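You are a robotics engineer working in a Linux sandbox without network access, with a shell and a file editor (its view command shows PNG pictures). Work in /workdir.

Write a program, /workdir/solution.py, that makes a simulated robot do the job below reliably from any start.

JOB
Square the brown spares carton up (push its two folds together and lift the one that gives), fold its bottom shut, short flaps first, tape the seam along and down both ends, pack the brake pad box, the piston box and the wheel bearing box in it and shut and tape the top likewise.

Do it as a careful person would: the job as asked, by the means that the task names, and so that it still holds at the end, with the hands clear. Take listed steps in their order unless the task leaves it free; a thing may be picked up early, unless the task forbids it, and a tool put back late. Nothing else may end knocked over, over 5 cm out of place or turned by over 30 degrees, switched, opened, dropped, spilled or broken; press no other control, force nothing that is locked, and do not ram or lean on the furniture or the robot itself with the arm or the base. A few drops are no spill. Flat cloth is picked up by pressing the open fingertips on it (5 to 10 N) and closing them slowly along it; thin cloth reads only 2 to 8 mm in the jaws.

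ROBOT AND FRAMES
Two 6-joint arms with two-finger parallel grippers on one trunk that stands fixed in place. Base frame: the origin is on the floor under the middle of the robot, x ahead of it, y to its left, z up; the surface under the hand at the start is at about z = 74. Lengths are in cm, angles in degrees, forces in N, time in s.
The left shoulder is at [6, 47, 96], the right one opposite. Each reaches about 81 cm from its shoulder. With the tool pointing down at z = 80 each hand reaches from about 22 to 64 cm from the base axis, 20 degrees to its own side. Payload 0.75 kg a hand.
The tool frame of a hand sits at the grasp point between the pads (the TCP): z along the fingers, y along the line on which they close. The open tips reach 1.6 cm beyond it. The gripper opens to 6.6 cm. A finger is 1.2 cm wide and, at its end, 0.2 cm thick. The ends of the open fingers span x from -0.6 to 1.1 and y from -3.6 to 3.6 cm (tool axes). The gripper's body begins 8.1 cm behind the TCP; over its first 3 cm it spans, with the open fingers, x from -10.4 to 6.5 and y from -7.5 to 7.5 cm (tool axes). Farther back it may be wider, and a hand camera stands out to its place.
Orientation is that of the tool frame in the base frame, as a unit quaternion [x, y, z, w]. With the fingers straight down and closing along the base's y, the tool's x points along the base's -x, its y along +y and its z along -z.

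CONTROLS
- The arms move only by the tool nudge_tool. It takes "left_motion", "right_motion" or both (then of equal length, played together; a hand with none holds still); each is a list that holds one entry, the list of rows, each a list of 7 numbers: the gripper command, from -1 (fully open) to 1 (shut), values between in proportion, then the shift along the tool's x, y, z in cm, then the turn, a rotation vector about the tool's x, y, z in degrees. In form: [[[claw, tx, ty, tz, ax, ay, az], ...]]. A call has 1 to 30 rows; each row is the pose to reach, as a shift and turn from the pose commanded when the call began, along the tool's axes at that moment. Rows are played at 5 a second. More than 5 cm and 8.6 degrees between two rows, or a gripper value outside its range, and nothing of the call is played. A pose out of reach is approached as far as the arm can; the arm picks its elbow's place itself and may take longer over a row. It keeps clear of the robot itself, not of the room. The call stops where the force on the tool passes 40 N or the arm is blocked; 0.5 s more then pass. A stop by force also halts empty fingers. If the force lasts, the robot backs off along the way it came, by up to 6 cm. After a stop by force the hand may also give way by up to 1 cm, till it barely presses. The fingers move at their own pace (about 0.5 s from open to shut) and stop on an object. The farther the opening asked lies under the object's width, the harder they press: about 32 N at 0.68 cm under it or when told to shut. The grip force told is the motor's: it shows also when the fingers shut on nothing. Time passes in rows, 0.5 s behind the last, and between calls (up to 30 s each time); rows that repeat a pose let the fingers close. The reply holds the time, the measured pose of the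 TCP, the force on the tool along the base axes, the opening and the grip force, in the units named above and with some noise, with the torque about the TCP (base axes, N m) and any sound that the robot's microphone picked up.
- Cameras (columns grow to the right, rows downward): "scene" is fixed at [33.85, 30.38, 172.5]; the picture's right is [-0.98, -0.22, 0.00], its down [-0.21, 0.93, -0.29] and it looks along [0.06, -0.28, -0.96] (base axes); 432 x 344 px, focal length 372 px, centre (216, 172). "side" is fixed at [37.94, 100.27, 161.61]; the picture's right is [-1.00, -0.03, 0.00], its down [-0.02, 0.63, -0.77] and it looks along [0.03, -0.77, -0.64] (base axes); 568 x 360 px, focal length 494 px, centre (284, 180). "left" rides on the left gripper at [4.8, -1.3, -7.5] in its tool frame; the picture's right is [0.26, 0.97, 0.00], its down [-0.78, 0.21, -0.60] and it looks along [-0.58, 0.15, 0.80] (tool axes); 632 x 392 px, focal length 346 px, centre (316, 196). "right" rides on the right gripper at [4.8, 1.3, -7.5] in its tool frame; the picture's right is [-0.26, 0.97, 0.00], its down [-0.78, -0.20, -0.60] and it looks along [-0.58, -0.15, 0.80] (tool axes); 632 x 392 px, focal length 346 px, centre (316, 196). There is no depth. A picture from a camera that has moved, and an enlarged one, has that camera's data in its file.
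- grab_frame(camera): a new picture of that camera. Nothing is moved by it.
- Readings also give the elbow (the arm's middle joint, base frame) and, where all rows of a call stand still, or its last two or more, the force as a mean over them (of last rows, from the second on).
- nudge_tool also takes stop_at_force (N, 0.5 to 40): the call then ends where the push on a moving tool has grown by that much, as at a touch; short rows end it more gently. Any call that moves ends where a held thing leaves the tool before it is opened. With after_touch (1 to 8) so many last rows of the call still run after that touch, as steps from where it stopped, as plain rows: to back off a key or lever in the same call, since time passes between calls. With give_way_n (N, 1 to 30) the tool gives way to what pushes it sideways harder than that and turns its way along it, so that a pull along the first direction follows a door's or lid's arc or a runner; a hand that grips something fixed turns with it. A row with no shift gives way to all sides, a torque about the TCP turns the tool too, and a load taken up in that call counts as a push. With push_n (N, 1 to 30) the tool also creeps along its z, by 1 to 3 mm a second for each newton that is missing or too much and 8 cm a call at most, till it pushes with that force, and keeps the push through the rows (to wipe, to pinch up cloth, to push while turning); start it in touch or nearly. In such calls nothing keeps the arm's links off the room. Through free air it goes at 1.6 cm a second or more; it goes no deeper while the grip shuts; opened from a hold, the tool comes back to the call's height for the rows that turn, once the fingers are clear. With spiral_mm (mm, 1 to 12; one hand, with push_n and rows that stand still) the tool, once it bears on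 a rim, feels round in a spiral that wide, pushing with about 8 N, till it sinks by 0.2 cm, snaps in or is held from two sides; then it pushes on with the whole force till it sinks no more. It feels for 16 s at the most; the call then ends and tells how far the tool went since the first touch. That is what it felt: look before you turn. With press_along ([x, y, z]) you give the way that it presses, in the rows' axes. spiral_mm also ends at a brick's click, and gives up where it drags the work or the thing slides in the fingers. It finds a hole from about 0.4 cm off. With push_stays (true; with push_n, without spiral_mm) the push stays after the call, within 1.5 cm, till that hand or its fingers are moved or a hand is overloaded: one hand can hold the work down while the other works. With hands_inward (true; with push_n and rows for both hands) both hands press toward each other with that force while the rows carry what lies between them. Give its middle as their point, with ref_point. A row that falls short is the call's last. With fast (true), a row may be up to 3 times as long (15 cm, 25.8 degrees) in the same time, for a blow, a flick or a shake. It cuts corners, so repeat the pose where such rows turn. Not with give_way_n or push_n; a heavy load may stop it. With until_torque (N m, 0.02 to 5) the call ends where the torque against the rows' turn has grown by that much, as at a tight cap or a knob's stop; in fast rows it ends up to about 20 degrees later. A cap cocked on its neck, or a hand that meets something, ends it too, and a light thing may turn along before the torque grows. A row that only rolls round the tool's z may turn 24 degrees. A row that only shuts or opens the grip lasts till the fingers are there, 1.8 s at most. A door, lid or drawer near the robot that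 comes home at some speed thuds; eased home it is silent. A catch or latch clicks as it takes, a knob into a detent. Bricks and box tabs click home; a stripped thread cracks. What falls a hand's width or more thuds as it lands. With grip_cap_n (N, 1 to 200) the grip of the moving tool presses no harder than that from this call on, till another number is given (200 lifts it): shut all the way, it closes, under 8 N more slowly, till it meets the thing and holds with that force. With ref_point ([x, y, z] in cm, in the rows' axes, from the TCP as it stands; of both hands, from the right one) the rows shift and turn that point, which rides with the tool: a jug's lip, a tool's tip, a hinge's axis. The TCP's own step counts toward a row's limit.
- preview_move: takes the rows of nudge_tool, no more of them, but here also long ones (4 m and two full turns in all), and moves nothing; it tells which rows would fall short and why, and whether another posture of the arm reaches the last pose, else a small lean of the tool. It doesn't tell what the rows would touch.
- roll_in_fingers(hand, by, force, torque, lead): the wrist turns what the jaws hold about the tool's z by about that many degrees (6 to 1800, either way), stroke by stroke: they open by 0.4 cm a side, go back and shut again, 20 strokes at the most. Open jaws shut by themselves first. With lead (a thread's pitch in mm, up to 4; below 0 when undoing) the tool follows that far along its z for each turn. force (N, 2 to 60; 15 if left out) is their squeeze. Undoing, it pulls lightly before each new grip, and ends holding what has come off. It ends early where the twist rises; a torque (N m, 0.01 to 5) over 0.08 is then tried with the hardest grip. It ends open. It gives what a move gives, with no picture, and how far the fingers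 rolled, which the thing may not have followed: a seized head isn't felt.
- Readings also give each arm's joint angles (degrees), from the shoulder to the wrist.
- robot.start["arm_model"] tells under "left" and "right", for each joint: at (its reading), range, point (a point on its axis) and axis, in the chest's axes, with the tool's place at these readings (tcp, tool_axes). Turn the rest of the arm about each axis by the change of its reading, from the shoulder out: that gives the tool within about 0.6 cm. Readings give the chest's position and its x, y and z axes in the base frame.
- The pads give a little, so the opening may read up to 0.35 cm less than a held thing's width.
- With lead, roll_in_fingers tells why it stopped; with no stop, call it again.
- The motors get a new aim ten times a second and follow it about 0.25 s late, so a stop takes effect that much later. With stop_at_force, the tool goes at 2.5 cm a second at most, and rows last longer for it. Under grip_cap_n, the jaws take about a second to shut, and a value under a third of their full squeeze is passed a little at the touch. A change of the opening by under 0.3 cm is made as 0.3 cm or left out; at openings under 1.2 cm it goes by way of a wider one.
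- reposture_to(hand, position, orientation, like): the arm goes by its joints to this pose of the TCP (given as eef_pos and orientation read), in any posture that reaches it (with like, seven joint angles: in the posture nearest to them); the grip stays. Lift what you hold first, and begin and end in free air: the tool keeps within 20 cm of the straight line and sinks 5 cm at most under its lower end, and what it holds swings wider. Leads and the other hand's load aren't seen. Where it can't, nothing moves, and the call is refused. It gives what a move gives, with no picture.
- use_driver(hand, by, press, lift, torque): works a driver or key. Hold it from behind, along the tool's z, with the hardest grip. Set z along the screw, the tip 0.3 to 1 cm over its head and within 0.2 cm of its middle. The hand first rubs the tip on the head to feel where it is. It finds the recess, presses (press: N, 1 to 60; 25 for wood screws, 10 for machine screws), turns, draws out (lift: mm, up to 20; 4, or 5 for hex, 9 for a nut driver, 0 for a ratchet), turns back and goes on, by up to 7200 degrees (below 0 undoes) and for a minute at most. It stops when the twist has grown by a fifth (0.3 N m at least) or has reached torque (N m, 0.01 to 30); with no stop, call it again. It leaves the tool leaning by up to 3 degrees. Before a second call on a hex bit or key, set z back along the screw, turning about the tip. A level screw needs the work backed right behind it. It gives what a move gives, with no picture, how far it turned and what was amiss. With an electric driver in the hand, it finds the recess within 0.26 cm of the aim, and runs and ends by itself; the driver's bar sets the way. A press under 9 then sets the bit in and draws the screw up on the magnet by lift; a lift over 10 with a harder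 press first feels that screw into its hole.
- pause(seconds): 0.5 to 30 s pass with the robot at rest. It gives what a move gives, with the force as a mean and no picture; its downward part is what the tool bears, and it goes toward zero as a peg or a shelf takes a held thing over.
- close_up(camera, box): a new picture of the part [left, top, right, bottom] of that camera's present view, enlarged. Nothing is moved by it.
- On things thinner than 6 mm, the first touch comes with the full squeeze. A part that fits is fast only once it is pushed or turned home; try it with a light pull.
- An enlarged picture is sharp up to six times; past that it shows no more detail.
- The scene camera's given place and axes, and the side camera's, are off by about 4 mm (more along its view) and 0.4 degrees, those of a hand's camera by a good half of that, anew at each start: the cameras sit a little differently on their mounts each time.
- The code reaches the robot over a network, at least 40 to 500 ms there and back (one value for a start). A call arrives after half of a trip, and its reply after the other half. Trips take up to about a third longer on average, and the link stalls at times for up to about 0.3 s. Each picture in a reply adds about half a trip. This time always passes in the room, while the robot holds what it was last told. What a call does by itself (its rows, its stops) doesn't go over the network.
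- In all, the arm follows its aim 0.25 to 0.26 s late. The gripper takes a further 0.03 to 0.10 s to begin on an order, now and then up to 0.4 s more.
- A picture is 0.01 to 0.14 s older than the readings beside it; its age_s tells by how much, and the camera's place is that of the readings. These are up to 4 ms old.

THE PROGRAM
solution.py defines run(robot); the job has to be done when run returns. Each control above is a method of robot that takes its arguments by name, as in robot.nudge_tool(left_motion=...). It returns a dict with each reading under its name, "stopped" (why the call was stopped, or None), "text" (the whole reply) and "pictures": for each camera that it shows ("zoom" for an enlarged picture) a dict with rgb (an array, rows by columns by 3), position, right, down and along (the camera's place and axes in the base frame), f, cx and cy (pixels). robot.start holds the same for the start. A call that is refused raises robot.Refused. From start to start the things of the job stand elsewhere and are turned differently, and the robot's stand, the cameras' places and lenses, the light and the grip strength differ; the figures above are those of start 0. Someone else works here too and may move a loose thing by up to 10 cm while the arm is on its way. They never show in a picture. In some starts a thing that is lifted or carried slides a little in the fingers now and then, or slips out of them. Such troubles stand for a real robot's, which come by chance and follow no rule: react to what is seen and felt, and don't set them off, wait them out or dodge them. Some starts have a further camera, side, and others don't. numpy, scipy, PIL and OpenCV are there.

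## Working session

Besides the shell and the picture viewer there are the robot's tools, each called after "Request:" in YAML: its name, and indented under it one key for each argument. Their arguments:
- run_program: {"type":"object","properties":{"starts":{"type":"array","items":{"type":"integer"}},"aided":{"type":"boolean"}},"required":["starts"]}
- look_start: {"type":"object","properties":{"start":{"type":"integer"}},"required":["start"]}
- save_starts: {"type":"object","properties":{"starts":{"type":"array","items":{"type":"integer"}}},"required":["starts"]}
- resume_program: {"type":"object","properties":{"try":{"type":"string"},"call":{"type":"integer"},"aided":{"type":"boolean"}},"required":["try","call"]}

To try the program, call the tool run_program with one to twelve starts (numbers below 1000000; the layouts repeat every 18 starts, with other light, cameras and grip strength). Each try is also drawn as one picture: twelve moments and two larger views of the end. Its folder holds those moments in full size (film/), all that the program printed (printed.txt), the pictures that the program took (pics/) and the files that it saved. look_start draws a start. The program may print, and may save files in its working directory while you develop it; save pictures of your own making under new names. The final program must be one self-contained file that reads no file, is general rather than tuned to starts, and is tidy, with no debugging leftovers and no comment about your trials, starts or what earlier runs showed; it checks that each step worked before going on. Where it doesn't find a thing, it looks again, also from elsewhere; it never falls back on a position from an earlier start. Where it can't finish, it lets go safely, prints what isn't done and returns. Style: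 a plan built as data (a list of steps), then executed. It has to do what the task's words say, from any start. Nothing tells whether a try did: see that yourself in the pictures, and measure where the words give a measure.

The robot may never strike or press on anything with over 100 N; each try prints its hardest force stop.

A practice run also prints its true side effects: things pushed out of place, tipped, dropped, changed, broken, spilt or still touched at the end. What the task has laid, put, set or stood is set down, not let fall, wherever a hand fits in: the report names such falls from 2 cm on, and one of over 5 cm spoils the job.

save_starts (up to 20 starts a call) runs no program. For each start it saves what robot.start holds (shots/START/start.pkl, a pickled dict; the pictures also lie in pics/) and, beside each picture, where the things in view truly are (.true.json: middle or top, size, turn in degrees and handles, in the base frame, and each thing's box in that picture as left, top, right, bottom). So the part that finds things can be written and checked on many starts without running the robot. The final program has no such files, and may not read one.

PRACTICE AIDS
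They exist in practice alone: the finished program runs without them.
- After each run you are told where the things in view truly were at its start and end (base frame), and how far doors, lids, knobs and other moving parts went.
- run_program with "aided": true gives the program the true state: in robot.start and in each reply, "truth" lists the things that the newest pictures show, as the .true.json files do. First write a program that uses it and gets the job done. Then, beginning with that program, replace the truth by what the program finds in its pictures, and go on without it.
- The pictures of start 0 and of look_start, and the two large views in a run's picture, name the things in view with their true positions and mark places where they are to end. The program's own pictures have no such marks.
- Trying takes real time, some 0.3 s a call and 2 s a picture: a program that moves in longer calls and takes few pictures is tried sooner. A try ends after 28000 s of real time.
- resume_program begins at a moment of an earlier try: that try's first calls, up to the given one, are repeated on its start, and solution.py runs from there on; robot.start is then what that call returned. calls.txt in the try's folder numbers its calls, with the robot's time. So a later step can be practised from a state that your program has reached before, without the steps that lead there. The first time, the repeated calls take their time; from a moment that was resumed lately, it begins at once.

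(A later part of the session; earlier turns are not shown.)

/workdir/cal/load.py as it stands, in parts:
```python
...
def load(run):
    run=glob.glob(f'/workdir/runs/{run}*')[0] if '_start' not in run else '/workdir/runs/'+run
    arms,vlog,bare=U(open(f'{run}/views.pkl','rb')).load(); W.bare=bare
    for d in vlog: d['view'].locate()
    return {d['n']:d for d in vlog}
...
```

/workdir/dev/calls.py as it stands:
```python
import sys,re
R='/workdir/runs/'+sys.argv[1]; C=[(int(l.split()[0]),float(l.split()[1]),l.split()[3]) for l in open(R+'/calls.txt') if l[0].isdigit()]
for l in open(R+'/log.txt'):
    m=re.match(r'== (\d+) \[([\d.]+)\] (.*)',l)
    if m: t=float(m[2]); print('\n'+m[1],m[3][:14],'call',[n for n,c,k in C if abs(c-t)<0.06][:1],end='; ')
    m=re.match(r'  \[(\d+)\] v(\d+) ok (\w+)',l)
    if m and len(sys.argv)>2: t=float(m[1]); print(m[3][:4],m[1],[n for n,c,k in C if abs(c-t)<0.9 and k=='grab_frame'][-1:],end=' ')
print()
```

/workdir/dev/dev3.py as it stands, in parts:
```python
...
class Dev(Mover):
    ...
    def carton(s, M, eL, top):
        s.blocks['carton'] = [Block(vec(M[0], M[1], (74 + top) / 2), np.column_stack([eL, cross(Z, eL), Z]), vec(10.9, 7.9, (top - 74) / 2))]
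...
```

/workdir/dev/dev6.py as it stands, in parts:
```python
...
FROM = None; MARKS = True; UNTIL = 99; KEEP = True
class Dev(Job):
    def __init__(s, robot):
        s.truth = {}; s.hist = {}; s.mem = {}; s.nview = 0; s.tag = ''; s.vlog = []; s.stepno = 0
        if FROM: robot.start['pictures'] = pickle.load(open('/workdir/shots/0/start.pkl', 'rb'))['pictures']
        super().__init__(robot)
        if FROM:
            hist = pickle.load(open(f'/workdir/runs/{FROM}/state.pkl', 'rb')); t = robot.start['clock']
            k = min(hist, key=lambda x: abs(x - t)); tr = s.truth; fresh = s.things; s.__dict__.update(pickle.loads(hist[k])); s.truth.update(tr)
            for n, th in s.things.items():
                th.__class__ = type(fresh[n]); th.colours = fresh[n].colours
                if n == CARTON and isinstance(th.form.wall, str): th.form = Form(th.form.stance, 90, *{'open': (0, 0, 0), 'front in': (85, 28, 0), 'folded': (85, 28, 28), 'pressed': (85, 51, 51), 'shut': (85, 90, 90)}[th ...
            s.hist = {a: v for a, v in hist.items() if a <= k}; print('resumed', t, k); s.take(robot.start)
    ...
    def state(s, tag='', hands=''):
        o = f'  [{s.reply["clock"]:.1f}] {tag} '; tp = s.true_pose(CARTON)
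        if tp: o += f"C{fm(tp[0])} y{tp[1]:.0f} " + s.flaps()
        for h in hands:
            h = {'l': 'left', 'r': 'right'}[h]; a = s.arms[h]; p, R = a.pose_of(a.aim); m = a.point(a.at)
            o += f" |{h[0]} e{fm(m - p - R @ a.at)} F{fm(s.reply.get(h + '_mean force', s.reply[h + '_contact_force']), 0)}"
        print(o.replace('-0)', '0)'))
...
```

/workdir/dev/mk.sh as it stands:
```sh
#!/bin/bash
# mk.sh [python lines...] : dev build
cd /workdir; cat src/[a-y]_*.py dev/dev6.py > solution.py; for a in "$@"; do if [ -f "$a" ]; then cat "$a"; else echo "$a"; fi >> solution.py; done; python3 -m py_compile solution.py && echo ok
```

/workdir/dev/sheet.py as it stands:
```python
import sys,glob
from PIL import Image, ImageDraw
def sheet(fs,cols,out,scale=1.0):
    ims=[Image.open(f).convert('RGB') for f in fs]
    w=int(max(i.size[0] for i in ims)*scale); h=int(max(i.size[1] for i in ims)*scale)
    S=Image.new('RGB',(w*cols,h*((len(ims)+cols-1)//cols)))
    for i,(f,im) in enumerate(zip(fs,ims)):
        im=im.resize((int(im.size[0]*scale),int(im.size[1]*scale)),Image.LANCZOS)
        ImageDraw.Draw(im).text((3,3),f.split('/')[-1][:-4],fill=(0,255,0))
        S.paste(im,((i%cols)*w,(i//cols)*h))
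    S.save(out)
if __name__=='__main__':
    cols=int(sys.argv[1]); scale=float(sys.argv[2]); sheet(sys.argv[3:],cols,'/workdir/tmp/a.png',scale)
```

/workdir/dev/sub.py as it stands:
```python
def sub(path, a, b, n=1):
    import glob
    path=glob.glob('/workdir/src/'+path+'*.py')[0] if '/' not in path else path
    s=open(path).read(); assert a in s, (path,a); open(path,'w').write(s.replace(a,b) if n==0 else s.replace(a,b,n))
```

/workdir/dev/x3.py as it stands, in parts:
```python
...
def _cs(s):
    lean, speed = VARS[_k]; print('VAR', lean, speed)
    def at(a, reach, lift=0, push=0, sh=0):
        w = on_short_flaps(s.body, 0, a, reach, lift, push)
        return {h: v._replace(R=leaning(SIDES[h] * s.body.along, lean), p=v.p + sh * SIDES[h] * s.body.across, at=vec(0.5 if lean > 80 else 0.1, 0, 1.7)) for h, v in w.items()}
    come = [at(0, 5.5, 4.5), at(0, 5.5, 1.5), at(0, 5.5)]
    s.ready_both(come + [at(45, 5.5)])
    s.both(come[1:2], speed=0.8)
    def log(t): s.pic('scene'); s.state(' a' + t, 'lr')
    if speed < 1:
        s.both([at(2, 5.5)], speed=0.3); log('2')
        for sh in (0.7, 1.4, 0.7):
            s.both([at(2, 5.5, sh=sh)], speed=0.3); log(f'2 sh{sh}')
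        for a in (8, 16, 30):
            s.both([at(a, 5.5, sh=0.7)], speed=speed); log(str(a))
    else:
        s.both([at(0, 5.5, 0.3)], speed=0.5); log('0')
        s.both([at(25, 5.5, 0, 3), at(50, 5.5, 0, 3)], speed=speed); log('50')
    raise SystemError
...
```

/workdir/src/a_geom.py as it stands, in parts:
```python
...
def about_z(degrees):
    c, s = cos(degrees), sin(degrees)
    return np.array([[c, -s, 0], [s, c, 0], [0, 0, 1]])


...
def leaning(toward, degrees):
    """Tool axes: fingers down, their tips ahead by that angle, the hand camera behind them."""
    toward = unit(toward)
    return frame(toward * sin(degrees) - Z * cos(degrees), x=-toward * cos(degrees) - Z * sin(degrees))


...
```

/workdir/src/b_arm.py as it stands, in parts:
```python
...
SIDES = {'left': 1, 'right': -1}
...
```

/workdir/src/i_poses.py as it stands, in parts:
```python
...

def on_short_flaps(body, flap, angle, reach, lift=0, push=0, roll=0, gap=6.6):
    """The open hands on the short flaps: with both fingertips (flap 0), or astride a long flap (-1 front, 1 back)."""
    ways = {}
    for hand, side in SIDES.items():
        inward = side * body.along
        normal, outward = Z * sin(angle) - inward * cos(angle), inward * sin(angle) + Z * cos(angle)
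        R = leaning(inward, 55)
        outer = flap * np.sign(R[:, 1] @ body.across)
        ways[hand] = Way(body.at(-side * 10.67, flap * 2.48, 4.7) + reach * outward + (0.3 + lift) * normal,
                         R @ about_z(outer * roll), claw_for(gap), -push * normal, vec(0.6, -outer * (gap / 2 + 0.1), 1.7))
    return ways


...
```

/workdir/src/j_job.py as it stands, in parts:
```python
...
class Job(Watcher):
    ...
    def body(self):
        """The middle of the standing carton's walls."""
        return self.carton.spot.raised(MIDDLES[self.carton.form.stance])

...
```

```bash
cd /workdir && cp -r src old/src_107 && python3 - <<'E'
import sys; sys.path.insert(0,'dev')
from sub import sub
sub('i_','''def on_short_flaps(body, flap, angle, reach, lift=0, push=0, roll=0, gap=6.6):
    """The open hands on the short flaps: with both fingertips (flap 0), or astride a long flap (-1 front, 1 back)."""
    ways = {}
    for hand, side in SIDES.items():
        inward = side * body.along
''','''def on_short_flaps(body, flap, angle, reach, lift=0, push=0, roll=0, gap=6.6, wall=90):
    """The open hands on the short flaps: with both fingertips (flap 0), or astride a long flap (-1 front, 1 back).
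    The tips meet a steep flap end on, where they do not slip."""
    ways = {}
    for hand, side in SIDES.items():
        inward = about_z(wall - 90) @ body.along * side
''')
sub('i_','R = leaning(inward, 55)','R = leaning(inward, np.clip(96 - angle, 55, 88))')
sub('j_','''        come = [at(0, 5.5, 4.5), at(0, 5.5, 1.5), at(0, 5.5)]
        crease = [at(angle, reach, 0, 15 / reach) for angle, reach in
                  ((5, 5.5), (20, 5.5), (35, 5.5), (50, 5.2), (65, 4.7), (80, 4.3), (95, 4), (105, 4))]
''','''        come = [at(0, 5.5, lift, push, wall=self.carton.form.wall) for lift, push in ((4.5, 0), (1.5, 0), (0, 0), (-0.1, 1.5))]
        crease = [at(angle, reach, 0, 18 / reach) for angle, reach in
                  ((6, 5.5), (20, 5.5), (35, 5.5), (50, 5.2), (65, 4.7), (80, 4.3), (95, 4), (105, 4))]
''')
s=open('dev/dev6.py').read()
s=s.replace("hist = pickle.load(open(f'/workdir/runs/{FROM}/state.pkl', 'rb')); t = robot.start['clock']","t = robot.start['clock']; import glob; hist = min((pickle.load(open(f, 'rb')) for f in glob.glob(f'/workdir/runs/{FROM}*/state.pkl')), key=lambda h: min(abs(x - t) for x in h))")
open('dev/dev6.py','w').write(s)
E
dev/mk.sh "FROM='102_'" "UNTIL=5" "TRIES=1"; for k in 3 4 6 8; do python3 dev/calls.py 102_start$k | tail -3; done
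```

```text
ok
2 square the car call [63]; 
3 stand it botto call [142]; 
4 fold its botto call [158]; 
2 square the car call [63]; 
3 stand it botto call [133]; 
4 fold its botto call [150]; 
2 square the car call [60]; 
3 stand it botto call [153]; 
4 fold its botto call [171]; 
2 square the car call [62]; 
3 stand it botto call [276]; 
4 fold its botto call [293]; 
```

Request:
resume_program:
  try: "102_start3"
  call: 158
  aided: true

```text
start 3: the program ran to its end; ended at 480 s after 54 calls; force stops 0; side effects: none; picture: runs/107_start3/film.png
truly, at the start (base frame, cm): brown spares carton middle [39.0, -11.1, 74.2], turned -85.0 degrees; brake pad box middle [31.1, 6.3, 75.5], turned -100.0 degrees; brown spares carton inside top [34.6, -11.5, 81.8], turned -85.0 degrees; piston box middle [51.5, 17.2, 76.6], turned 5.0 degrees; wheel bearing box middle [51.8, 4.7, 75.4], turned -7.0 degrees; brown spares carton back bottom flap middle [31.5, -26.8, 75.1], turned to 0.0 degrees (shut 90.0, open 0.0); brown spares carton front bottom flap middle [30.2, -11.9, 74.2], turned to 0.0 degrees (shut 90.0, open 0.0); brown spares carton left bottom flap middle [30.3, -8.8, 74.8], turned to 0.0 degrees (shut 90.0, open 0.0); brown spares carton back wall middle [40.4, -26.0, 75.1], turned to 178.0 degrees (shut 90.0, open 0.0); brown spares carton left wall middle [38.8, -8.1, 74.8], turned to 2.0 degrees (shut 90.0, open 0.0); brown spares carton right bottom flap middle [32.2, -29.8, 74.4], turned to -0.0 degrees (shut 90.0, open 0.0); brown spares carton right wall middle [40.7, -29.0, 74.4], turned to 2.0 degrees (shut 90.0, open 0.0); brown spares carton left top flap middle [47.2, -7.3, 74.8], turned to 0.0 degrees (shut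 90.0, open 0.0); brown spares carton back top flap middle [49.2, -25.2, 75.1], turned to 0.0 degrees (shut 90.0, open 0.0); brown spares carton front top flap middle [47.9, -10.3, 74.2], turned to 0.0 degrees (shut 90.0, open 0.0); brown spares carton right top flap middle [49.1, -28.2, 74.4], turned to -0.0 degrees (shut 90.0, open 0.0)
truly, at the end (base frame, cm): brown spares carton middle [32.8, -0.4, 86.6], turned -88.0 degrees; brake pad box middle [35.0, 32.1, 75.5], turned 180.0 degrees; brown spares carton inside top [40.5, -0.2, 91.1], turned -88.0 degrees; piston box middle [51.6, 18.1, 76.6], turned -1.0 degrees; wheel bearing box middle [63.6, 15.7, 75.4], turned -31.0 degrees; brown spares carton front bottom flap middle [34.7, -0.4, 95.0], turned to 29.8 degrees (shut 90.0, open 0.0); brown spares carton right bottom flap middle [40.7, -7.1, 91.6], turned to 85.5 degrees (shut 90.0, open 0.0); brown spares carton left bottom flap middle [40.2, 6.6, 91.6], turned to 85.2 degrees (shut 90.0, open 0.0); brown spares carton back bottom flap middle [46.1, -0.1, 95.0], turned to 32.0 degrees (shut 90.0, open 0.0); brown spares carton right wall middle [40.8, -10.9, 86.6], turned to 89.5 degrees (shut 90.0, open 0.0); brown spares carton left wall middle [40.2, 10.4, 86.6], turned to 89.5 degrees (shut 90.0, open 0.0); brown spares carton back wall middle [48.2, -0.1, 86.6], turned to 90.5 degrees (shut 90.0, open 0.0); brown spares carton right top flap middle [40.8, -10.9, 78.2], turned to -0.0 degrees (shut 90.0, open 0.0); brown spares carton left top flap middle [40.2, 10.4, 78.2], turned to 0.0 degrees (shut 90.0, open 0.0); brown spares carton front top flap middle [32.9, -0.4, 77.8], turned to 1.4 degrees (shut 90.0, open 0.0)
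truly, parts that move: brown spares carton back bottom flap turns from 90 (shut) to 0 (open) degrees: 0 at the start, 0 to 62.7 on the way, 32 at the end; brown spares carton front bottom flap turns from 90 (shut) to 0 (open) degrees: 0 at the start, 0 to 63.5 on the way, 29.8 at the end; brown spares carton left bottom flap turns from 90 (shut) to 0 (open) degrees: 0 at the start, 0 to 115.2 on the way, 85.2 at the end; brown spares carton back wall turns from 90 (shut) to 0 (open) degrees: 178 at the start, 90.5 to 178 on the way, 90.5 at the end; brown spares carton left wall turns from 90 (shut) to 0 (open) degrees: 2 at the start, 2 to 89.5 on the way, 89.5 at the end; brown spares carton right bottom flap turns from 90 (shut) to 0 (open) degrees: -0 at the start, -0 to 114.9 on the way, 85.5 at the end; brown spares carton right wall turns from 90 (shut) to 0 (open) degrees: 2 at the start, 2 to 89.5 on the way, 89.5 at the end; brown spares carton left top flap turns from 90 (shut) to 0 (open) degrees: 0 at the start, 0 to 0 on the way, 0 at the end
reached step 5 of 13
```

Request:
resume_program:
  try: "102_start4"
  call: 150
  aided: true

```text
start 4: the program ran to its end; ended at 455 s after 58 calls; force stops 0; side effects: none; picture: runs/108_start4/film.png
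truly, at the start (base frame, cm): brown spares carton middle [40.5, -6.9, 74.2], turned -85.0 degrees; brake pad box middle [35.1, 12.4, 75.5], turned 23.0 degrees; brown spares carton inside top [36.0, -7.3, 81.8], turned -85.0 degrees; piston box middle [50.8, 12.8, 76.6], turned 3.0 degrees; wheel bearing box middle [61.9, 7.5, 75.4], turned 135.0 degrees; brown spares carton left bottom flap middle [31.7, -4.6, 74.8], turned to 0.0 degrees (shut 90.0, open 0.0); brown spares carton left wall middle [40.2, -3.9, 74.8], turned to 2.0 degrees (shut 90.0, open 0.0); brown spares carton front bottom flap middle [31.6, -7.6, 74.2], turned to 0.0 degrees (shut 90.0, open 0.0); brown spares carton left top flap middle [48.7, -3.2, 74.8], turned to 0.0 degrees (shut 90.0, open 0.0); brown spares carton back bottom flap middle [32.9, -22.6, 75.1], turned to 0.0 degrees (shut 90.0, open 0.0); brown spares carton front top flap middle [49.3, -6.1, 74.2], turned to 0.0 degrees (shut 90.0, open 0.0); brown spares carton back wall middle [41.7, -21.8, 75.1], turned to 178.0 degrees (shut 90.0, open 0.0); brown spares carton right bottom flap middle [33.5, -25.5, 74.4], turned to -0.0 degrees (shut 90.0, open 0.0); brown spares carton right wall middle [42.0, -24.9, 74.4], turned to 2.0 degrees (shut 90.0, open 0.0); brown spares carton back top flap middle [50.6, -21.1, 75.1], turned to 0.0 degrees (shut 90.0, open 0.0); brown spares carton right top flap middle [50.4, -24.1, 74.4], turned to -0.0 degrees (shut 90.0, open 0.0)
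truly, at the end (base frame, cm): brown spares carton middle [32.7, 0.7, 86.6], turned -89.0 degrees; brake pad box middle [35.5, 32.5, 75.5], turned 0.0 degrees; brown spares carton inside top [40.4, 0.8, 91.1], turned -89.0 degrees; piston box middle [51.9, 18.5, 76.6], turned -90.0 degrees; wheel bearing box middle [61.9, 7.5, 75.4], turned 135.0 degrees; brown spares carton front bottom flap middle [34.5, 0.7, 95.1], turned to 28.3 degrees (shut 90.0, open 0.0); brown spares carton right bottom flap middle [40.6, -6.0, 91.7], turned to 84.4 degrees (shut 90.0, open 0.0); brown spares carton left bottom flap middle [40.3, 7.7, 91.7], turned to 84.3 degrees (shut 90.0, open 0.0); brown spares carton back bottom flap middle [46.3, 1.0, 95.1], turned to 29.0 degrees (shut 90.0, open 0.0); brown spares carton right wall middle [40.7, -9.8, 86.6], turned to 89.9 degrees (shut 90.0, open 0.0); brown spares carton left wall middle [40.2, 11.5, 86.6], turned to 89.9 degrees (shut 90.0, open 0.0); brown spares carton back wall middle [48.1, 1.0, 86.6], turned to 90.1 degrees (shut 90.0, open 0.0); brown spares carton right top flap middle [40.7, -9.8, 78.2], turned to -0.0 degrees (shut 90.0, open 0.0); brown spares carton left top flap middle [40.2, 11.5, 78.2], turned to 0.0 degrees (shut 90.0, open 0.0); brown spares carton front top flap middle [32.9, 0.7, 77.8], turned to 1.7 degrees (shut 90.0, open 0.0)
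truly, parts that move: brown spares carton left bottom flap turns from 90 (shut) to 0 (open) degrees: 0 at the start, 0 to 112.3 on the way, 84.3 at the end; brown spares carton left wall turns from 90 (shut) to 0 (open) degrees: 2 at the start, 2 to 132.6 on the way, 89.9 at the end; brown spares carton front bottom flap turns from 90 (shut) to 0 (open) degrees: 0 at the start, 0 to 59.8 on the way, 28.3 at the end; brown spares carton left top flap turns from 90 (shut) to 0 (open) degrees: 0 at the start, 0 to 0 on the way, 0 at the end; brown spares carton back bottom flap turns from 90 (shut) to 0 (open) degrees: 0 at the start, 0 to 59.7 on the way, 29 at the end; brown spares carton front top flap turns from 90 (shut) to 0 (open) degrees: 0 at the start, -0.7 to 2.3 on the way, 1.7 at the end; brown spares carton back wall turns from 90 (shut) to 0 (open) degrees: 178 at the start, 47.4 to 178 on the way, 90.1 at the end; brown spares carton right bottom flap turns from 90 (shut) to 0 (open) degrees: -0 at the start, -0 to 113.7 on the way, 84.4 at the end
reached step 5 of 13
```

```bash
cd /workdir && for r in runs/10[78]_*; do echo $r; cut -c1-190 $r/log.txt; done
```

```text
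runs/107_start3
resumed 331.5 331.5
== 4 [331.5] fold its bottom shut
  [347] v38 confirm carton 0/99862 err(0.81 -0.43 0.30)
  [353.5] shorts20  C(40.6 -0.2 86.6) y-88 W(89) b(21 18 0 0) t(0 0 0 2) |l e(0.1 -0.1 0.0) F(-2 5 0) |r e(0.4 -0.4 0.1) F(0 -6 -1)
  [359.2] shorts  C(40.5 -0.3 86.6) y-88 W(89) b(115 115 0 0) t(0 0 2 0) |l e(-0.1 -0.1 -0.3) F(1 -3 7) |r e(-0.1 0.1 -0.3) F(0 1 8)
  [376] v40 ok carton (90 51 0 0) (41.3 -0.3 -88.3) err(0.81 -0.02 -0.31) mis 0.008 firm 2247 next (90 85 0 0) -25 W(89) b(63 63 0 0) t(0 0 2 0)
  rule out {'shorts': 0} 7433
  [388] v42 confirm carton 301/127301 err(0.81 -0.02 -0.31)
  [393.2] astride  C(40.5 -0.3 86.6) y-88 W(89) b(104 108 0 0) t(0 0 2 0) |l e(-0.2 -0.2 -0.2) F(1 -1 6) |r e(-0.2 0.0 -0.3) F(1 2 7)
  [420] v44 ok carton (90 85 28 0) (41.5 -0.3 -88.2) err(0.75 0.02 -0.21) mis 0.004 firm 2194 next (90 51 28 0) 34 W(89) b(86 83 30 0) t(0 0 0 2)
  rule out {'front': 0} 1645
  [440] v46 confirm carton 338/69075 err(0.75 0.02 -0.21)
  [445.0] astride  C(40.7 -0.3 86.6) y-88 W(89) b(97 97 30 0) t(0 0 0 2) |l e(-0.1 -0.5 0.1) F(2 -2 3) |r e(-0.1 0.1 0.3) F(4 2 4)
  [479] v48 ok carton (90 85 28 28) (41.1 -0.3 -88.0) err(0.61 -0.04 -0.02) mis 0.017 firm 1618 next (90 85 28 51) 484 W(90) b(85 86 30 32) t(0 0 1 0)
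  rule out {'back': 0} 10424
real 224 clock 479.1
runs/108_start4
resumed 307.7 307.7
== 4 [307.7] fold its bottom shut
  [325] v38 confirm carton 0/100817 err(0.23 -0.61 -0.20)
  [330.9] shorts20  C(40.5 0.8 86.6) y-88 W(89) b(15 15 0 0) t(0 0 0 1) |l e(0.1 0.1 0.0) F(1 5 -3) |r e(0.2 -0.3 0.1) F(1 -5 -1)
  [336.4] shorts  C(40.3 0.8 86.6) y-88 W(89) b(112 114 0 0) t(0 0 2 -1) |l e(-0.2 -0.2 -0.3) F(1 -2 6) |r e(-0.2 0.1 -0.4) F(1 2 5)
  [353] v40 ok carton (90 51 0 0) (40.7 0.3 -89.3) err(0.26 -0.59 -1.25) mis 0.010 firm 1691 next (90 85 0 0) -22 W(89) b(60 61 0 0) t(0 0 2 -0)
  rule out {'shorts': 0} 7827
  [365] v42 confirm carton 386/131317 err(0.26 -0.59 -1.25)
  [369.8] astride  C(40.4 0.8 86.6) y-88 W(89) b(98 99 0 0) t(0 0 2 0) |l e(-0.3 -0.2 -0.1) F(1 -1 5) |r e(-0.1 0.1 -0.1) F(1 1 6)
  [397] v44 ok carton (90 85 28 0) (40.9 0.2 -89.3) err(0.22 -0.62 -1.27) mis 0.006 firm 1596 next (90 51 28 0) 16 W(89) b(85 83 28 0) t(0 0 -1 2)
  rule out {'front': 0} 1661
  [418] v46 confirm carton 1339/75711 err(0.22 -0.62 -1.27)
  [422.3] astride  C(40.7 0.8 86.6) y-88 W(89) b(92 90 28 0) t(0 0 -1 2) |l e(0.0 0.0 0.2) F(3 -2 3) |r e(0.0 0.1 0.3) F(2 2 4)
  [454] v48 ok carton (90 85 28 28) (40.6 0.3 -89.6) err(0.20 -0.59 -0.57) mis 0.023 firm 1386 next (90 85 28 51) -99 W(90) b(84 84 28 29) t(0 0 2 -0)
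  rule out {'back': 0} 9466
real 173 clock 454.5
```

```bash
cd /workdir && grep -E 'hold tape|roller|shut|Trouble|tape |heard' runs/102_start7/log.txt | cut -c1-215 | sed 's/b(90 90 90 90)//; s/W(90)//' | head -70
```

```text
  [123] v19 ok tape g  (45.3 -50.4 0.3) err(0.31 -0.16 0.30) mis 0.019 firm 847
Trouble at "square the carton up": a move ended early: stopped in row 4 (left hand): the held thing left the tool; the commanded pose is now the measured one
Trouble at "square the carton up": the left arm has no room at [44.  9. 78.]
== 4 [372.7] fold its bottom shut
== 5 [575.6] tape its bottom
  [580] v58 ok tape g  (45.3 -50.4 0.2) err(0.27 -0.19 0.18) mis 0.026 firm 535
  [664.1] shut C(41.5 -16.2 86.6) y-100   t(0 0 -4 5) |l e(-0.1 -0.3 0.2) F(-3 5 26)
  [672] v67 confirm tape g 473/36035 err(0.27 -0.19 0.18)
  [682] v68 hold tape g (-0.5 0.3 -14.4 0.8) mis 0.113 w 2.15 err(-0.3 -0.1 -0.0) piv 80.6 true 81.3
  [687] v69 hold tape g (-0.4 0.3 4.3 0.5) mis 0.053 w 2.18 err(-0.2 -0.2 0.0) piv 109.3 true 110.9
  [698] v70 hold tape g (-0.0 0.3 2.3 2.1) mis 0.043 w 2.18 err(-0.5 -0.1 -0.2) piv 111.6 true 111.9
  [706.1] wall roller(-12.8 -0.9 -5.9) slant 13 C(41.6 -16.2 86.6) y-100   t(0 0 -5 6) |l e(-0.0 -0.3 0.2) F(-2 2 26) |r e(-0.2 -0.1 -0.2) F(-5 -5 -9)
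  [712.6] stick roller(-12.0 -1.0 -5.8) slant 15 C(41.6 -16.2 86.6) y-100   t(0 0 -5 6) |l e(-0.0 -0.3 0.2) F(-1 0 25) |r e(-0.2 0.4 0.1) F(-4 2 -8)
   >> 717.9 ['heard=rip, rip']
  [717.9] up roller(-12.0 -0.7 -1.9) slant 23 C(41.5 -16.3 86.6) y-100   t(0 0 -5 6) |l e(-0.1 -0.3 0.2) F(-2 0 25) |r e(0.0 -0.3 0.3) F(7 13 0)
   >> 725.4 ['heard=rip']
  [726.6] edge roller(-9.8 -0.7 0.9) slant 26 C(41.6 -16.3 86.6) y-100   t(0 0 -5 6) |l e(0.1 -0.2 0.2) F(0 0 25) |r e(0.0 0.0 0.5) F(4 5 6)
   >> 737.6 ['heard=rip, rip, rip, rip']
   >> 741.3 ['heard=rip, rip']
  [741.3] top roller(7.5 -0.3 0.9) slant 36 C(41.5 -16.3 86.6) y-100   t(0 0 -4 6) |l e(0.1 0.0 0.2) F(-3 3 21) |r e(0.3 0.0 0.4) F(3 2 10)
   >> 752.0 ['heard=rip']
  [756.2] off roller(12.3 -0.1 -0.8) slant 56 C(41.3 -16.2 86.6) y-100   t(0 0 -2 4) |l e(0.2 -0.1 0.2) F(-1 2 26) |r e(0.0 0.3 0.3) F(0 0 -2)
   >> 763.0 ['heard=rip']
  [763.0] over roller(11.8 0.4 -2.5) slant 53 C(41.2 -16.2 86.6) y-100   t(0 0 -2 4) |l e(0.3 -0.1 0.2) F(-1 1 25) |r e(-0.4 -0.6 -0.9) F(-1 -7 -3)
   >> 766.0 ['heard=rip']
  [766.0] down54 roller(11.9 0.7 -5.0) slant 53 C(41.2 -16.2 86.6) y-100   t(0 0 -2 4) |l e(0.3 -0.1 0.2) F(0 1 26) |r e(-0.1 -0.6 -0.6) F(-2 -8 -1)
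  [769.0] down50 roller(11.9 0.8 -5.8) slant 49 C(41.2 -16.2 86.6) y-100   t(0 0 -2 4) |l e(0.3 -0.1 0.2) F(-1 0 25) |r e(0.2 -0.7 -0.5) F(-1 -8 -6)
  [771.9] down44 roller(12.0 1.1 -5.9) slant 43 C(41.1 -16.2 86.6) y-100   t(0 0 -1 3) |l e(0.3 -0.1 0.2) F(-1 1 26) |r e(0.1 -0.8 -0.5) F(-1 -8 -6)
   >> 774.7 ['heard=snap']
  [774.7] down38 roller(12.1 1.2 -5.6) slant 38 C(41.3 -16.2 86.6) y-100   t(0 0 -3 4) |l e(0.3 -0.1 0.2) F(-1 1 24) |r e(0.4 -1.1 -0.4) F(-3 -11 -4)
  tape True (1.92 1.90 1.88 1.89)
Trouble at "pack the wheel bearing box": a move ended early: stopped in row 14 (left hand): the force on the tool passed its limit at 44 N (the readings are from after the stop); the commanded pose is now the measur
== 10 [1175.8] fold its top shut
== 11 [1332.0] tape its top
  [1337] v124 ok tape g  (46.4 -50.3 1.0) err(0.23 -0.18 -0.02) mis 0.026 firm 457
  [1416.5] shut C(40.8 -15.8 79.2) y-99   t(90 90 90 90) |l e(-0.5 -0.5 -0.0) F(-7 11 26)
  [1424] v133 confirm tape g 463/36483 err(0.23 -0.18 -0.02)
  [1434] v134 hold tape g (-0.3 -0.6 -12.8 0.6) mis 0.143 w 2.15 err(-0.1 -0.1 -0.9) piv 82.2 true 82.8
  [1438] v135 hold tape g (-0.0 0.8 5.7 1.2) mis 0.093 w 2.18 err(-0.2 -0.1 -0.2) piv 110.7 true 112.5
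  [1449] v136 hold tape g (-0.1 0.0 0.6 1.7) mis 0.080 w 2.15 err(-0.3 0.1 -0.5) piv 111.3 true 113.0
  [1456.7] wall roller(-13.7 -0.8 -5.5) slant 15 C(40.8 -15.9 79.2) y-99   t(90 90 90 90) |l e(-0.5 -0.6 0.0) F(-5 6 25) |r e(0.0 0.1 0.1) F(5 7 -2)
   >> 1463.2 ['heard=rip']
  [1463.2] stick roller(-11.9 -1.1 -5.8) slant 14 C(40.9 -15.9 79.2) y-99   t(90 90 90 90) |l e(-0.5 -0.6 0.0) F(-3 3 24) |r e(-0.1 0.3 -0.0) F(-3 2 -6)
   >> 1468.4 ['heard=snap, rip, rip']
  [1468.4] up roller(-12.0 -0.4 -2.0) slant 22 C(40.8 -15.9 79.2) y-99   t(90 90 90 90) |l e(-0.4 -0.6 0.0) F(-4 3 25) |r e(0.4 -0.4 0.1) F(6 11 -2)
   >> 1476.0 ['heard=rip']
  [1477.3] edge roller(-10.6 -1.1 0.9) slant 26 C(40.9 -15.9 79.2) y-99   t(90 90 90 90) |l e(-0.4 -0.6 -0.0) F(-3 4 23) |r e(-0.2 0.8 0.4) F(4 7 3)
Trouble at "tape its top": the tape has torn
   >> 1485.9 ['heard=snap']
  tape False (0.92 2.01 0.91 0.96)
  [1525] v141 ok tape g  (47.2 -50.1 0.8) err(0.23 -0.25 -0.23) mis 0.025 firm 444
  [1559.2] shut C(41.1 -16.0 79.2) y-99   t(90 90 90 90) |l e(-0.9 -0.9 -0.1) F(-7 8 25)
  [1568] v146 confirm tape g 465/35508 err(0.23 -0.25 -0.23)
  [1578] v147 hold tape g (-0.6 0.2 -11.7 1.0) mis 0.138 w 2.15 err(-0.2 -0.1 0.0) piv 83.3 true 85.5
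  [1582] v148 hold tape g (-0.2 -0.0 1.4 1.4) mis 0.078 w 2.18 err(-0.1 -0.2 -0.2) piv 106.4 true 108.0
  [1593] v149 hold tape g (0.1 0.0 -0.5 1.8) mis 0.117 w 2.15 err(-0.2 0.0 -0.5) piv 105.9 true 107.9
  [1600.6] wall roller(-13.7 -1.2 -5.6) slant 15 C(41.1 -16.1 79.2) y-99   t(90 90 90 90) |l e(-0.9 -0.9 -0.1) F(-5 6 24) |r e(-0.2 0.3 0.1) F(5 7 -1)
   >> 1607.1 ['heard=rip']
  [1607.1] stick roller(-12.1 -1.3 -5.8) slant 15 C(41.1 -16.1 79.2) y-99   t(90 90 90 90) |l e(-0.9 -0.9 -0.1) F(-4 3 24) |r e(-0.2 0.3 -0.0) F(-3 3 -5)
   >> 1612.4 ['heard=snap, rip']
  [1612.4] up roller(-12.2 -0.8 -2.0) slant 23 C(41.1 -16.1 79.2) y-99   t(90 90 90 90) |l e(-0.9 -1.0 -0.1) F(-5 4 24) |r e(0.3 -0.4 0.1) F(6 12 -3)
   >> 1619.8 ['heard=rip']
  [1621.0] edge roller(-10.7 -1.6 0.7) slant 26 C(41.1 -16.1 79.2) y-99   t(90 90 90 90) |l e(-0.9 -1.0 -0.1) F(-4 3 24) |r e(-0.3 1.0 0.2) F(5 7 2)
Trouble at "tape its top": the tape has torn
   >> 1629.6 ['heard=snap']
  tape False (0.91 1.98 0.91 0.96)
  [1669] v154 ok tape g  (47.8 -49.9 0.1) err(0.25 -0.22 0.10) mis 0.027 firm 436
  [1704.4] shut C(41.4 -16.3 79.2) y-98   t(90 90 90 90) |l e(-1.0 -0.9 -0.0) F(-6 6 25)
  [1712] v159 confirm tape g 536/36119 err(0.25 -0.22 0.10)
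  [1721] v160 hold tape g (-0.6 0.4 -16.8 0.4) mis 0.088 w 2.18 err(-0.3 -0.1 0.2) piv 78.2 true 79.9
```

```bash
cd /workdir && ls runs/102_start7 | grep see_ | tr '\n' ' '
```

```text
(no output)
```

```bash
cd /workdir && grep -E 'hold tape|roller|shut |Trouble|tape ' runs/102_start5/log.txt | cut -c1-200 | sed 's/b(90 90 90 90)//; s/W(90)//' | head -12; echo; grep -E 'hold tape|roller|shut|Trouble|tape |heard' runs/102_start7/log.txt | cut -c1-215 | sed 's/b(90 90 90 90)//; s/W(90)//; s/C(.*t(90 90 90 90)//' | tail -n +71; echo;  sed -n '/== 2/,$p' runs/102_start2/log.txt | cut -c1-210 | head -40
```

```text
  [115] v19 ok tape g  (40.6 -50.0 0.3) err(0.58 0.15 0.25) mis 0.030 firm 742
== 5 [530.5] tape its bottom
  [614.9] shut C(41.5 -16.4 86.6) y-100   t(0 0 -2 3) |l e(-0.5 -0.4 0.5) F(-2 1 28)
  [620] v60 confirm tape g 539/35060 err(0.58 0.15 0.25)
  [629] v61 hold tape g (-0.9 0.4 -1.8 0.5) mis 0.038 w 2.16 err(-0.6 0.3 -0.2) piv 93.2 true 93.4
  [632] v62 hold tape g (-0.0 0.1 -5.3 0.7) mis 0.039 w 2.16 err(-0.5 0.3 -0.1) piv 99.7 true 101.9
  [642] v63 hold tape g (-0.0 0.1 0.3 1.0) mis 0.087 w 2.16 err(-0.0 0.3 0.1) piv 100.0 true 102.1
  [648.8] wall roller(-13.5 -1.1 -5.3) slant 15 C(41.5 -16.4 86.6) y-100   t(0 0 -3 4) |l e(-0.5 -0.4 0.5) F(-2 1 28) |r e(-0.1 0.0 0.0) F(-2 -2 -4)
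Trouble at "tape its bottom": the right arm cannot reach [44. -4. 87.]
Trouble at "tape its bottom": the carton was not found
Trouble at "tape its bottom": the carton was not found

  [1726] v161 hold tape g (-0.5 -0.1 3.4 1.0) mis 0.064 w 2.18 err(-0.2 -0.1 0.0) piv 108.4 true 110.5
  [1738] v162 hold tape g (0.2 0.1 -1.2 1.7) mis 0.087 w 2.15 err(-0.1 0.1 -0.4) piv 107.2 true 110.7
  [1744.9] wall roller(-13.4 -1.7 -5.5) slant 15  |l e(-0.9 -0.9 -0.0) F(-4 4 24) |r e(-0.4 -0.1 -0.1) F(-4 -6 -7)
  [1751.4] stick roller(-11.9 -1.7 -5.8) slant 15  |l e(-0.9 -0.9 -0.0) F(-3 2 23) |r e(-0.4 0.4 -0.1) F(-3 3 -5)
   >> 1756.6 ['heard=rip, rip']
  [1756.6] up roller(-12.0 -1.3 -1.9) slant 23  |l e(-1.0 -1.0 -0.0) F(-3 2 23) |r e(0.0 -0.3 -0.1) F(6 11 -3)
   >> 1765.3 ['heard=rip']
  [1765.3] edge roller(-9.7 -1.3 0.9) slant 25  |l e(-1.0 -1.0 -0.0) F(-3 2 24) |r e(-0.2 0.2 0.3) F(4 4 4)
   >> 1776.4 ['heard=rip, rip, rip']
   >> 1780.3 ['heard=rip, rip']
  [1780.3] top roller(7.5 -1.2 0.8) slant 35  |l e(0.1 0.2 -0.0) F(-3 5 20) |r e(0.1 0.4 0.1) F(3 2 9)
   >> 1791.4 ['heard=rip']
  [1795.3] off roller(12.0 -1.0 -0.7) slant 55  |l e(0.2 -0.2 0.0) F(0 3 22) |r e(-0.1 0.5 0.0) F(1 1 -3)
   >> 1802.1 ['heard=rip']
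  [1802.1] over roller(11.9 0.0 -2.2) slant 53  |l e(0.2 -0.2 0.0) F(-1 2 22) |r e(-0.2 -0.6 -0.9) F(-1 -8 -2)
   >> 1805.2 ['heard=rip, rip']
  [1805.2] down54 roller(12.0 0.4 -4.7) slant 53  |l e(0.2 -0.3 0.0) F(0 2 22) |r e(0.2 -0.6 -0.5) F(-1 -10 -1)
   >> 1808.0 ['heard=snap, rip']
  [1808.0] down50 roller(11.9 0.4 -5.5) slant 49  |l e(0.2 -0.3 0.0) F(0 2 22) |r e(0.3 -0.7 -0.4) F(2 -10 -4)
   >> 1814.6 ['heard=snap']
  tape True (2.25 2.00 1.89 1.92)

== 2 [137.4] square the carton up
  [146] v25 confirm piston 0/24757 err(0.52 0.35 0.54)
  [169] v26 hold piston (-0.3 0.1 1.1 1.4) mis 0.014 w 5.29 err(0.0 0.6 -0.1)
  [179] v27 ok piston  (30.1 20.3 -90.0) err(0.69 0.33 -0.02) mis 0.000 firm 103
  [184] v28 confirm brake  38/21853 err(0.62 0.57 0.80)
  [196] v29 hold brake  (-0.7 -0.6 14.2 1.3) mis 0.193 w 4.9 err(-1.1 0.5 -0.5)
  [207] v30 ok brake   (56.5 16.0 -1.2) err(0.57 0.57 -1.24) mis 0.001 firm 79
  [211] v31 confirm carton 147/96980 err(0.67 0.31 0.07)
  [233] v33 ok carton (2 0 0 0) (40.2 -9.2 -89.8) err(0.67 0.43 0.22) mis 0.003 firm 1477 next (12 0 0 0) -5381 W(2) b(0 0 0 0) t(0 0 0 0)
  [252] v35 confirm carton 963/92984 err(0.67 0.43 0.22)
  [257.9] push  C(39.5 -9.4 74.7) y-90 W(2) b(0 0 0 0) t(0 0 0 0) |l e(0.4 0.2 0.2) F(-2 21 5) |r e(0.1 -0.0 -0.0) F(-1 -18 1)
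  [260.5] give  C(39.5 -9.3 75.4) y-90 W(8) b(0 0 0 0) t(0 0 0 0) |l e(0.4 0.2 0.2) F(-2 21 7) |r e(0.1 -0.0 0.2) F(2 -17 -3)
  [263.8] mid  C(39.5 -8.6 78.2) y-90 W(30) b(0 0 0 0) t(0 0 0 0) |l e(0.4 0.0 0.2) F(4 6 0) |r e(0.3 -0.2 0.4) F(0 -10 0)
  [269.5] risen  C(39.5 -2.5 82.2) y-90 W(88) b(0 0 0 0) t(0 0 0 0) |l e(0.2 0.1 0.2) F(0 2 6) |r e(0.3 -0.5 0.3) F(-4 -7 4)
  [271.4] pin  C(39.4 -1.9 82.2) y-90 W(92) b(0 0 0 0) t(0 0 0 0) |l e(0.1 0.0 0.3) F(0 1 6) |r e(0.0 -0.2 0.2) F(-3 -4 14)
   >> 276.0 ['stopped in row 19 (right hand)=the force on the tool passed its limit at 40 N (the readings are from after the stop); the commanded pose is now the measured one', 'STOPPED stopped in row 19 (right
Trouble at "square the carton up": a move ended early: stopped in row 19 (right hand): the force on the tool passed its limit at 40 N (the readings are from after the stop); the commanded pose is now the measur
  [294] v37 ok carton (44 0 0 0) (41.5 -3.2 -90.2) err(0.83 0.53 -0.20) mis 0.063 firm 1249 next (32 0 0 0) -2641 W(39) b(0 0 0 0) t(0 0 1 0)
  [306] v38 confirm carton 292/107937 err(0.83 0.53 -0.20)
  [328] v40 ok carton (2 0 0 0) (40.2 -9.7 -89.2) err(0.94 0.21 1.81) mis 0.014 firm 1160 next (12 0 0 0) -904 W(6) b(0 0 0 0) t(0 0 0 0)
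  [346] v42 confirm carton 4586/87303 err(0.94 0.21 1.81)
Trouble at "square the carton up": the carton is not where it was seen
  [366] v44 ok carton (2 0 0 0) (40.2 -9.8 -88.9) err(0.99 0.19 2.05) mis 0.026 firm 1321 next (12 0 0 0) -1722 W(6) b(0 0 0 0) t(0 0 0 0)
  [384] v46 confirm carton 4521/88256 err(0.99 0.19 2.05)
Trouble at "square the carton up": the carton is not where it was seen
GAVE UP
real 434 clock 385.6
```

```bash
cd /workdir && ls runs/102_start2 | grep '^m0' | tr '\n' ' '; ls runs/102_start2/film; python3 dev/sheet.py 3 0.9 runs/102_start2/m0[45]*.png runs/102_start2/v03[67]*.jpg runs/102_start2/v04[12]*.jpg; grep -h -A1 ' pin ' runs/102_start*/log.txt | cut -c1-150; grep -n "^ *1[12][0-9]" runs/102_start2/calls.txt | sed -n 1,30p | cut -c1-120
```

```text
m01push.png m02give.png m03mid.png m04risen.png m05pin.png 00_0s.png
01_21s.png
02_48s.png
03_70s.png
04_100s.png
05_122s.png
06_159s.png
07_189s.png
08_241s.png
09_276s.png
10_345s.png
11_386s.png
  [271.4] pin  C(39.4 -1.9 82.2) y-90 W(92) b(0 0 0 0) t(0 0 0 0) |l e(0.1 0.0 0.3) F(0 1 6) |r e(0.0 -0.2 0.2) F(-3 -4 14)
   >> 276.0 ['stopped in row 19 (right hand)=the force on the tool passed its limit at 40 N (the readings are from after the stop); the commanded pose
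--
  [257.2] pin  C(41.1 -2.5 82.4) y-91 W(92) b(0 0 0 0) t(0 0 0 0) |l e(0.0 -0.2 0.7) F(-2 3 8) |r e(0.7 -0.5 0.5) F(-1 -4 14)
  [262.6] past  C(41.0 -5.3 88.9) y-91 W(134) b(0 0 0 0) t(0 0 0 0) |l e(-0.5 -0.0 -0.3) F(1 0 -4) |r e(0.6 -0.5 0.3) F(1 -2 12)
--
  [236.7] pin  C(41.6 -2.5 82.2) y-89 W(90) b(0 0 0 0) t(0 0 0 0) |l e(0.0 0.0 0.2) F(1 3 4) |r e(0.6 -0.4 0.2) F(-2 -5 14)
  [241.9] past  C(41.6 -5.3 88.8) y-89 W(133) b(0 0 0 0) t(0 0 0 0) |l e(0.0 0.1 -0.1) F(0 2 -3) |r e(0.5 -0.3 0.0) F(0 -2 10)
--
  [286.8] pin  C(41.1 -3.1 82.2) y-89 W(93) b(0 0 0 0) t(0 0 0 0) |l e(0.2 -0.1 0.6) F(-3 8 10) |r e(-0.0 0.2 0.3) F(-4 -3 14)
  [292.1] past  C(41.1 -5.9 88.8) y-89 W(135) b(0 0 0 0) t(0 0 0 0) |l e(-0.1 0.0 -0.5) F(1 0 -4) |r e(-0.0 0.2 0.1) F(-1 -1 12)
--
  [279.3] pin  C(41.8 -3.0 82.2) y-91 W(91) b(0 0 0 0) t(0 0 0 0) |l e(0.1 -0.1 0.1) F(1 1 2) |r e(0.3 -0.3 -0.1) F(-2 -5 11)
  [284.6] past  C(41.7 -5.8 88.8) y-90 W(133) b(0 0 0 0) t(0 0 0 0) |l e(0.1 0.1 -0.2) F(0 2 -3) |r e(0.3 -0.3 -0.2) F(-1 -3 9)
--
  [296.7] pin  C(42.6 -3.2 82.2) y-94 W(92) b(0 0 0 0) t(0 0 0 0) |l e(0.1 -0.1 0.3) F(-1 3 6) |r e(0.4 -0.3 0.4) F(-3 -3 14)
  [302.4] past  C(42.4 -5.9 88.8) y-94 W(134) b(0 0 0 0) t(0 0 0 0) |l e(0.2 0.3 -0.2) F(1 2 -3) |r e(0.4 -0.3 0.3) F(-1 -2 13)
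--
  [453.1] pin  C(42.7 -2.8 82.2) y-96 W(92) b(0 0 0 0) t(0 0 0 0) |l e(0.2 -0.1 0.2) F(0 2 4) |r e(0.0 -0.1 -0.0) F(-4 -3 9)
  [458.1] past  C(42.3 -5.8 89.1) y-96 W(135) b(0 0 0 0) t(0 0 0 0) |l e(-0.1 -0.2 -0.3) F(0 1 -5) |r e(0.0 -0.1 -0.2) F(-3 -3 8)
110:110 211.2 s nudge_tool
111:111 211.3 s grab_frame
112:112 215.2 s nudge_tool
113:113 217.9 s nudge_tool
114:114 219.7 s nudge_tool
115:115 226.4 s nudge_tool
116:116 228.3 s nudge_tool
117:117 229.1 s nudge_tool
118:118 229.2 s grab_frame
119:119 232.6 s nudge_tool
120:120 233.4 s nudge_tool
121:121 233.5 s grab_frame
122:122 240.7 s nudge_tool
123:123 245.3 s nudge_tool
124:124 250.1 s nudge_tool
125:125 250.9 s nudge_tool
126:126 251.8 s nudge_tool
127:127 251.9 s grab_frame
128:128 252.1 s grab_frame
129:129 253.6 s nudge_tool
```

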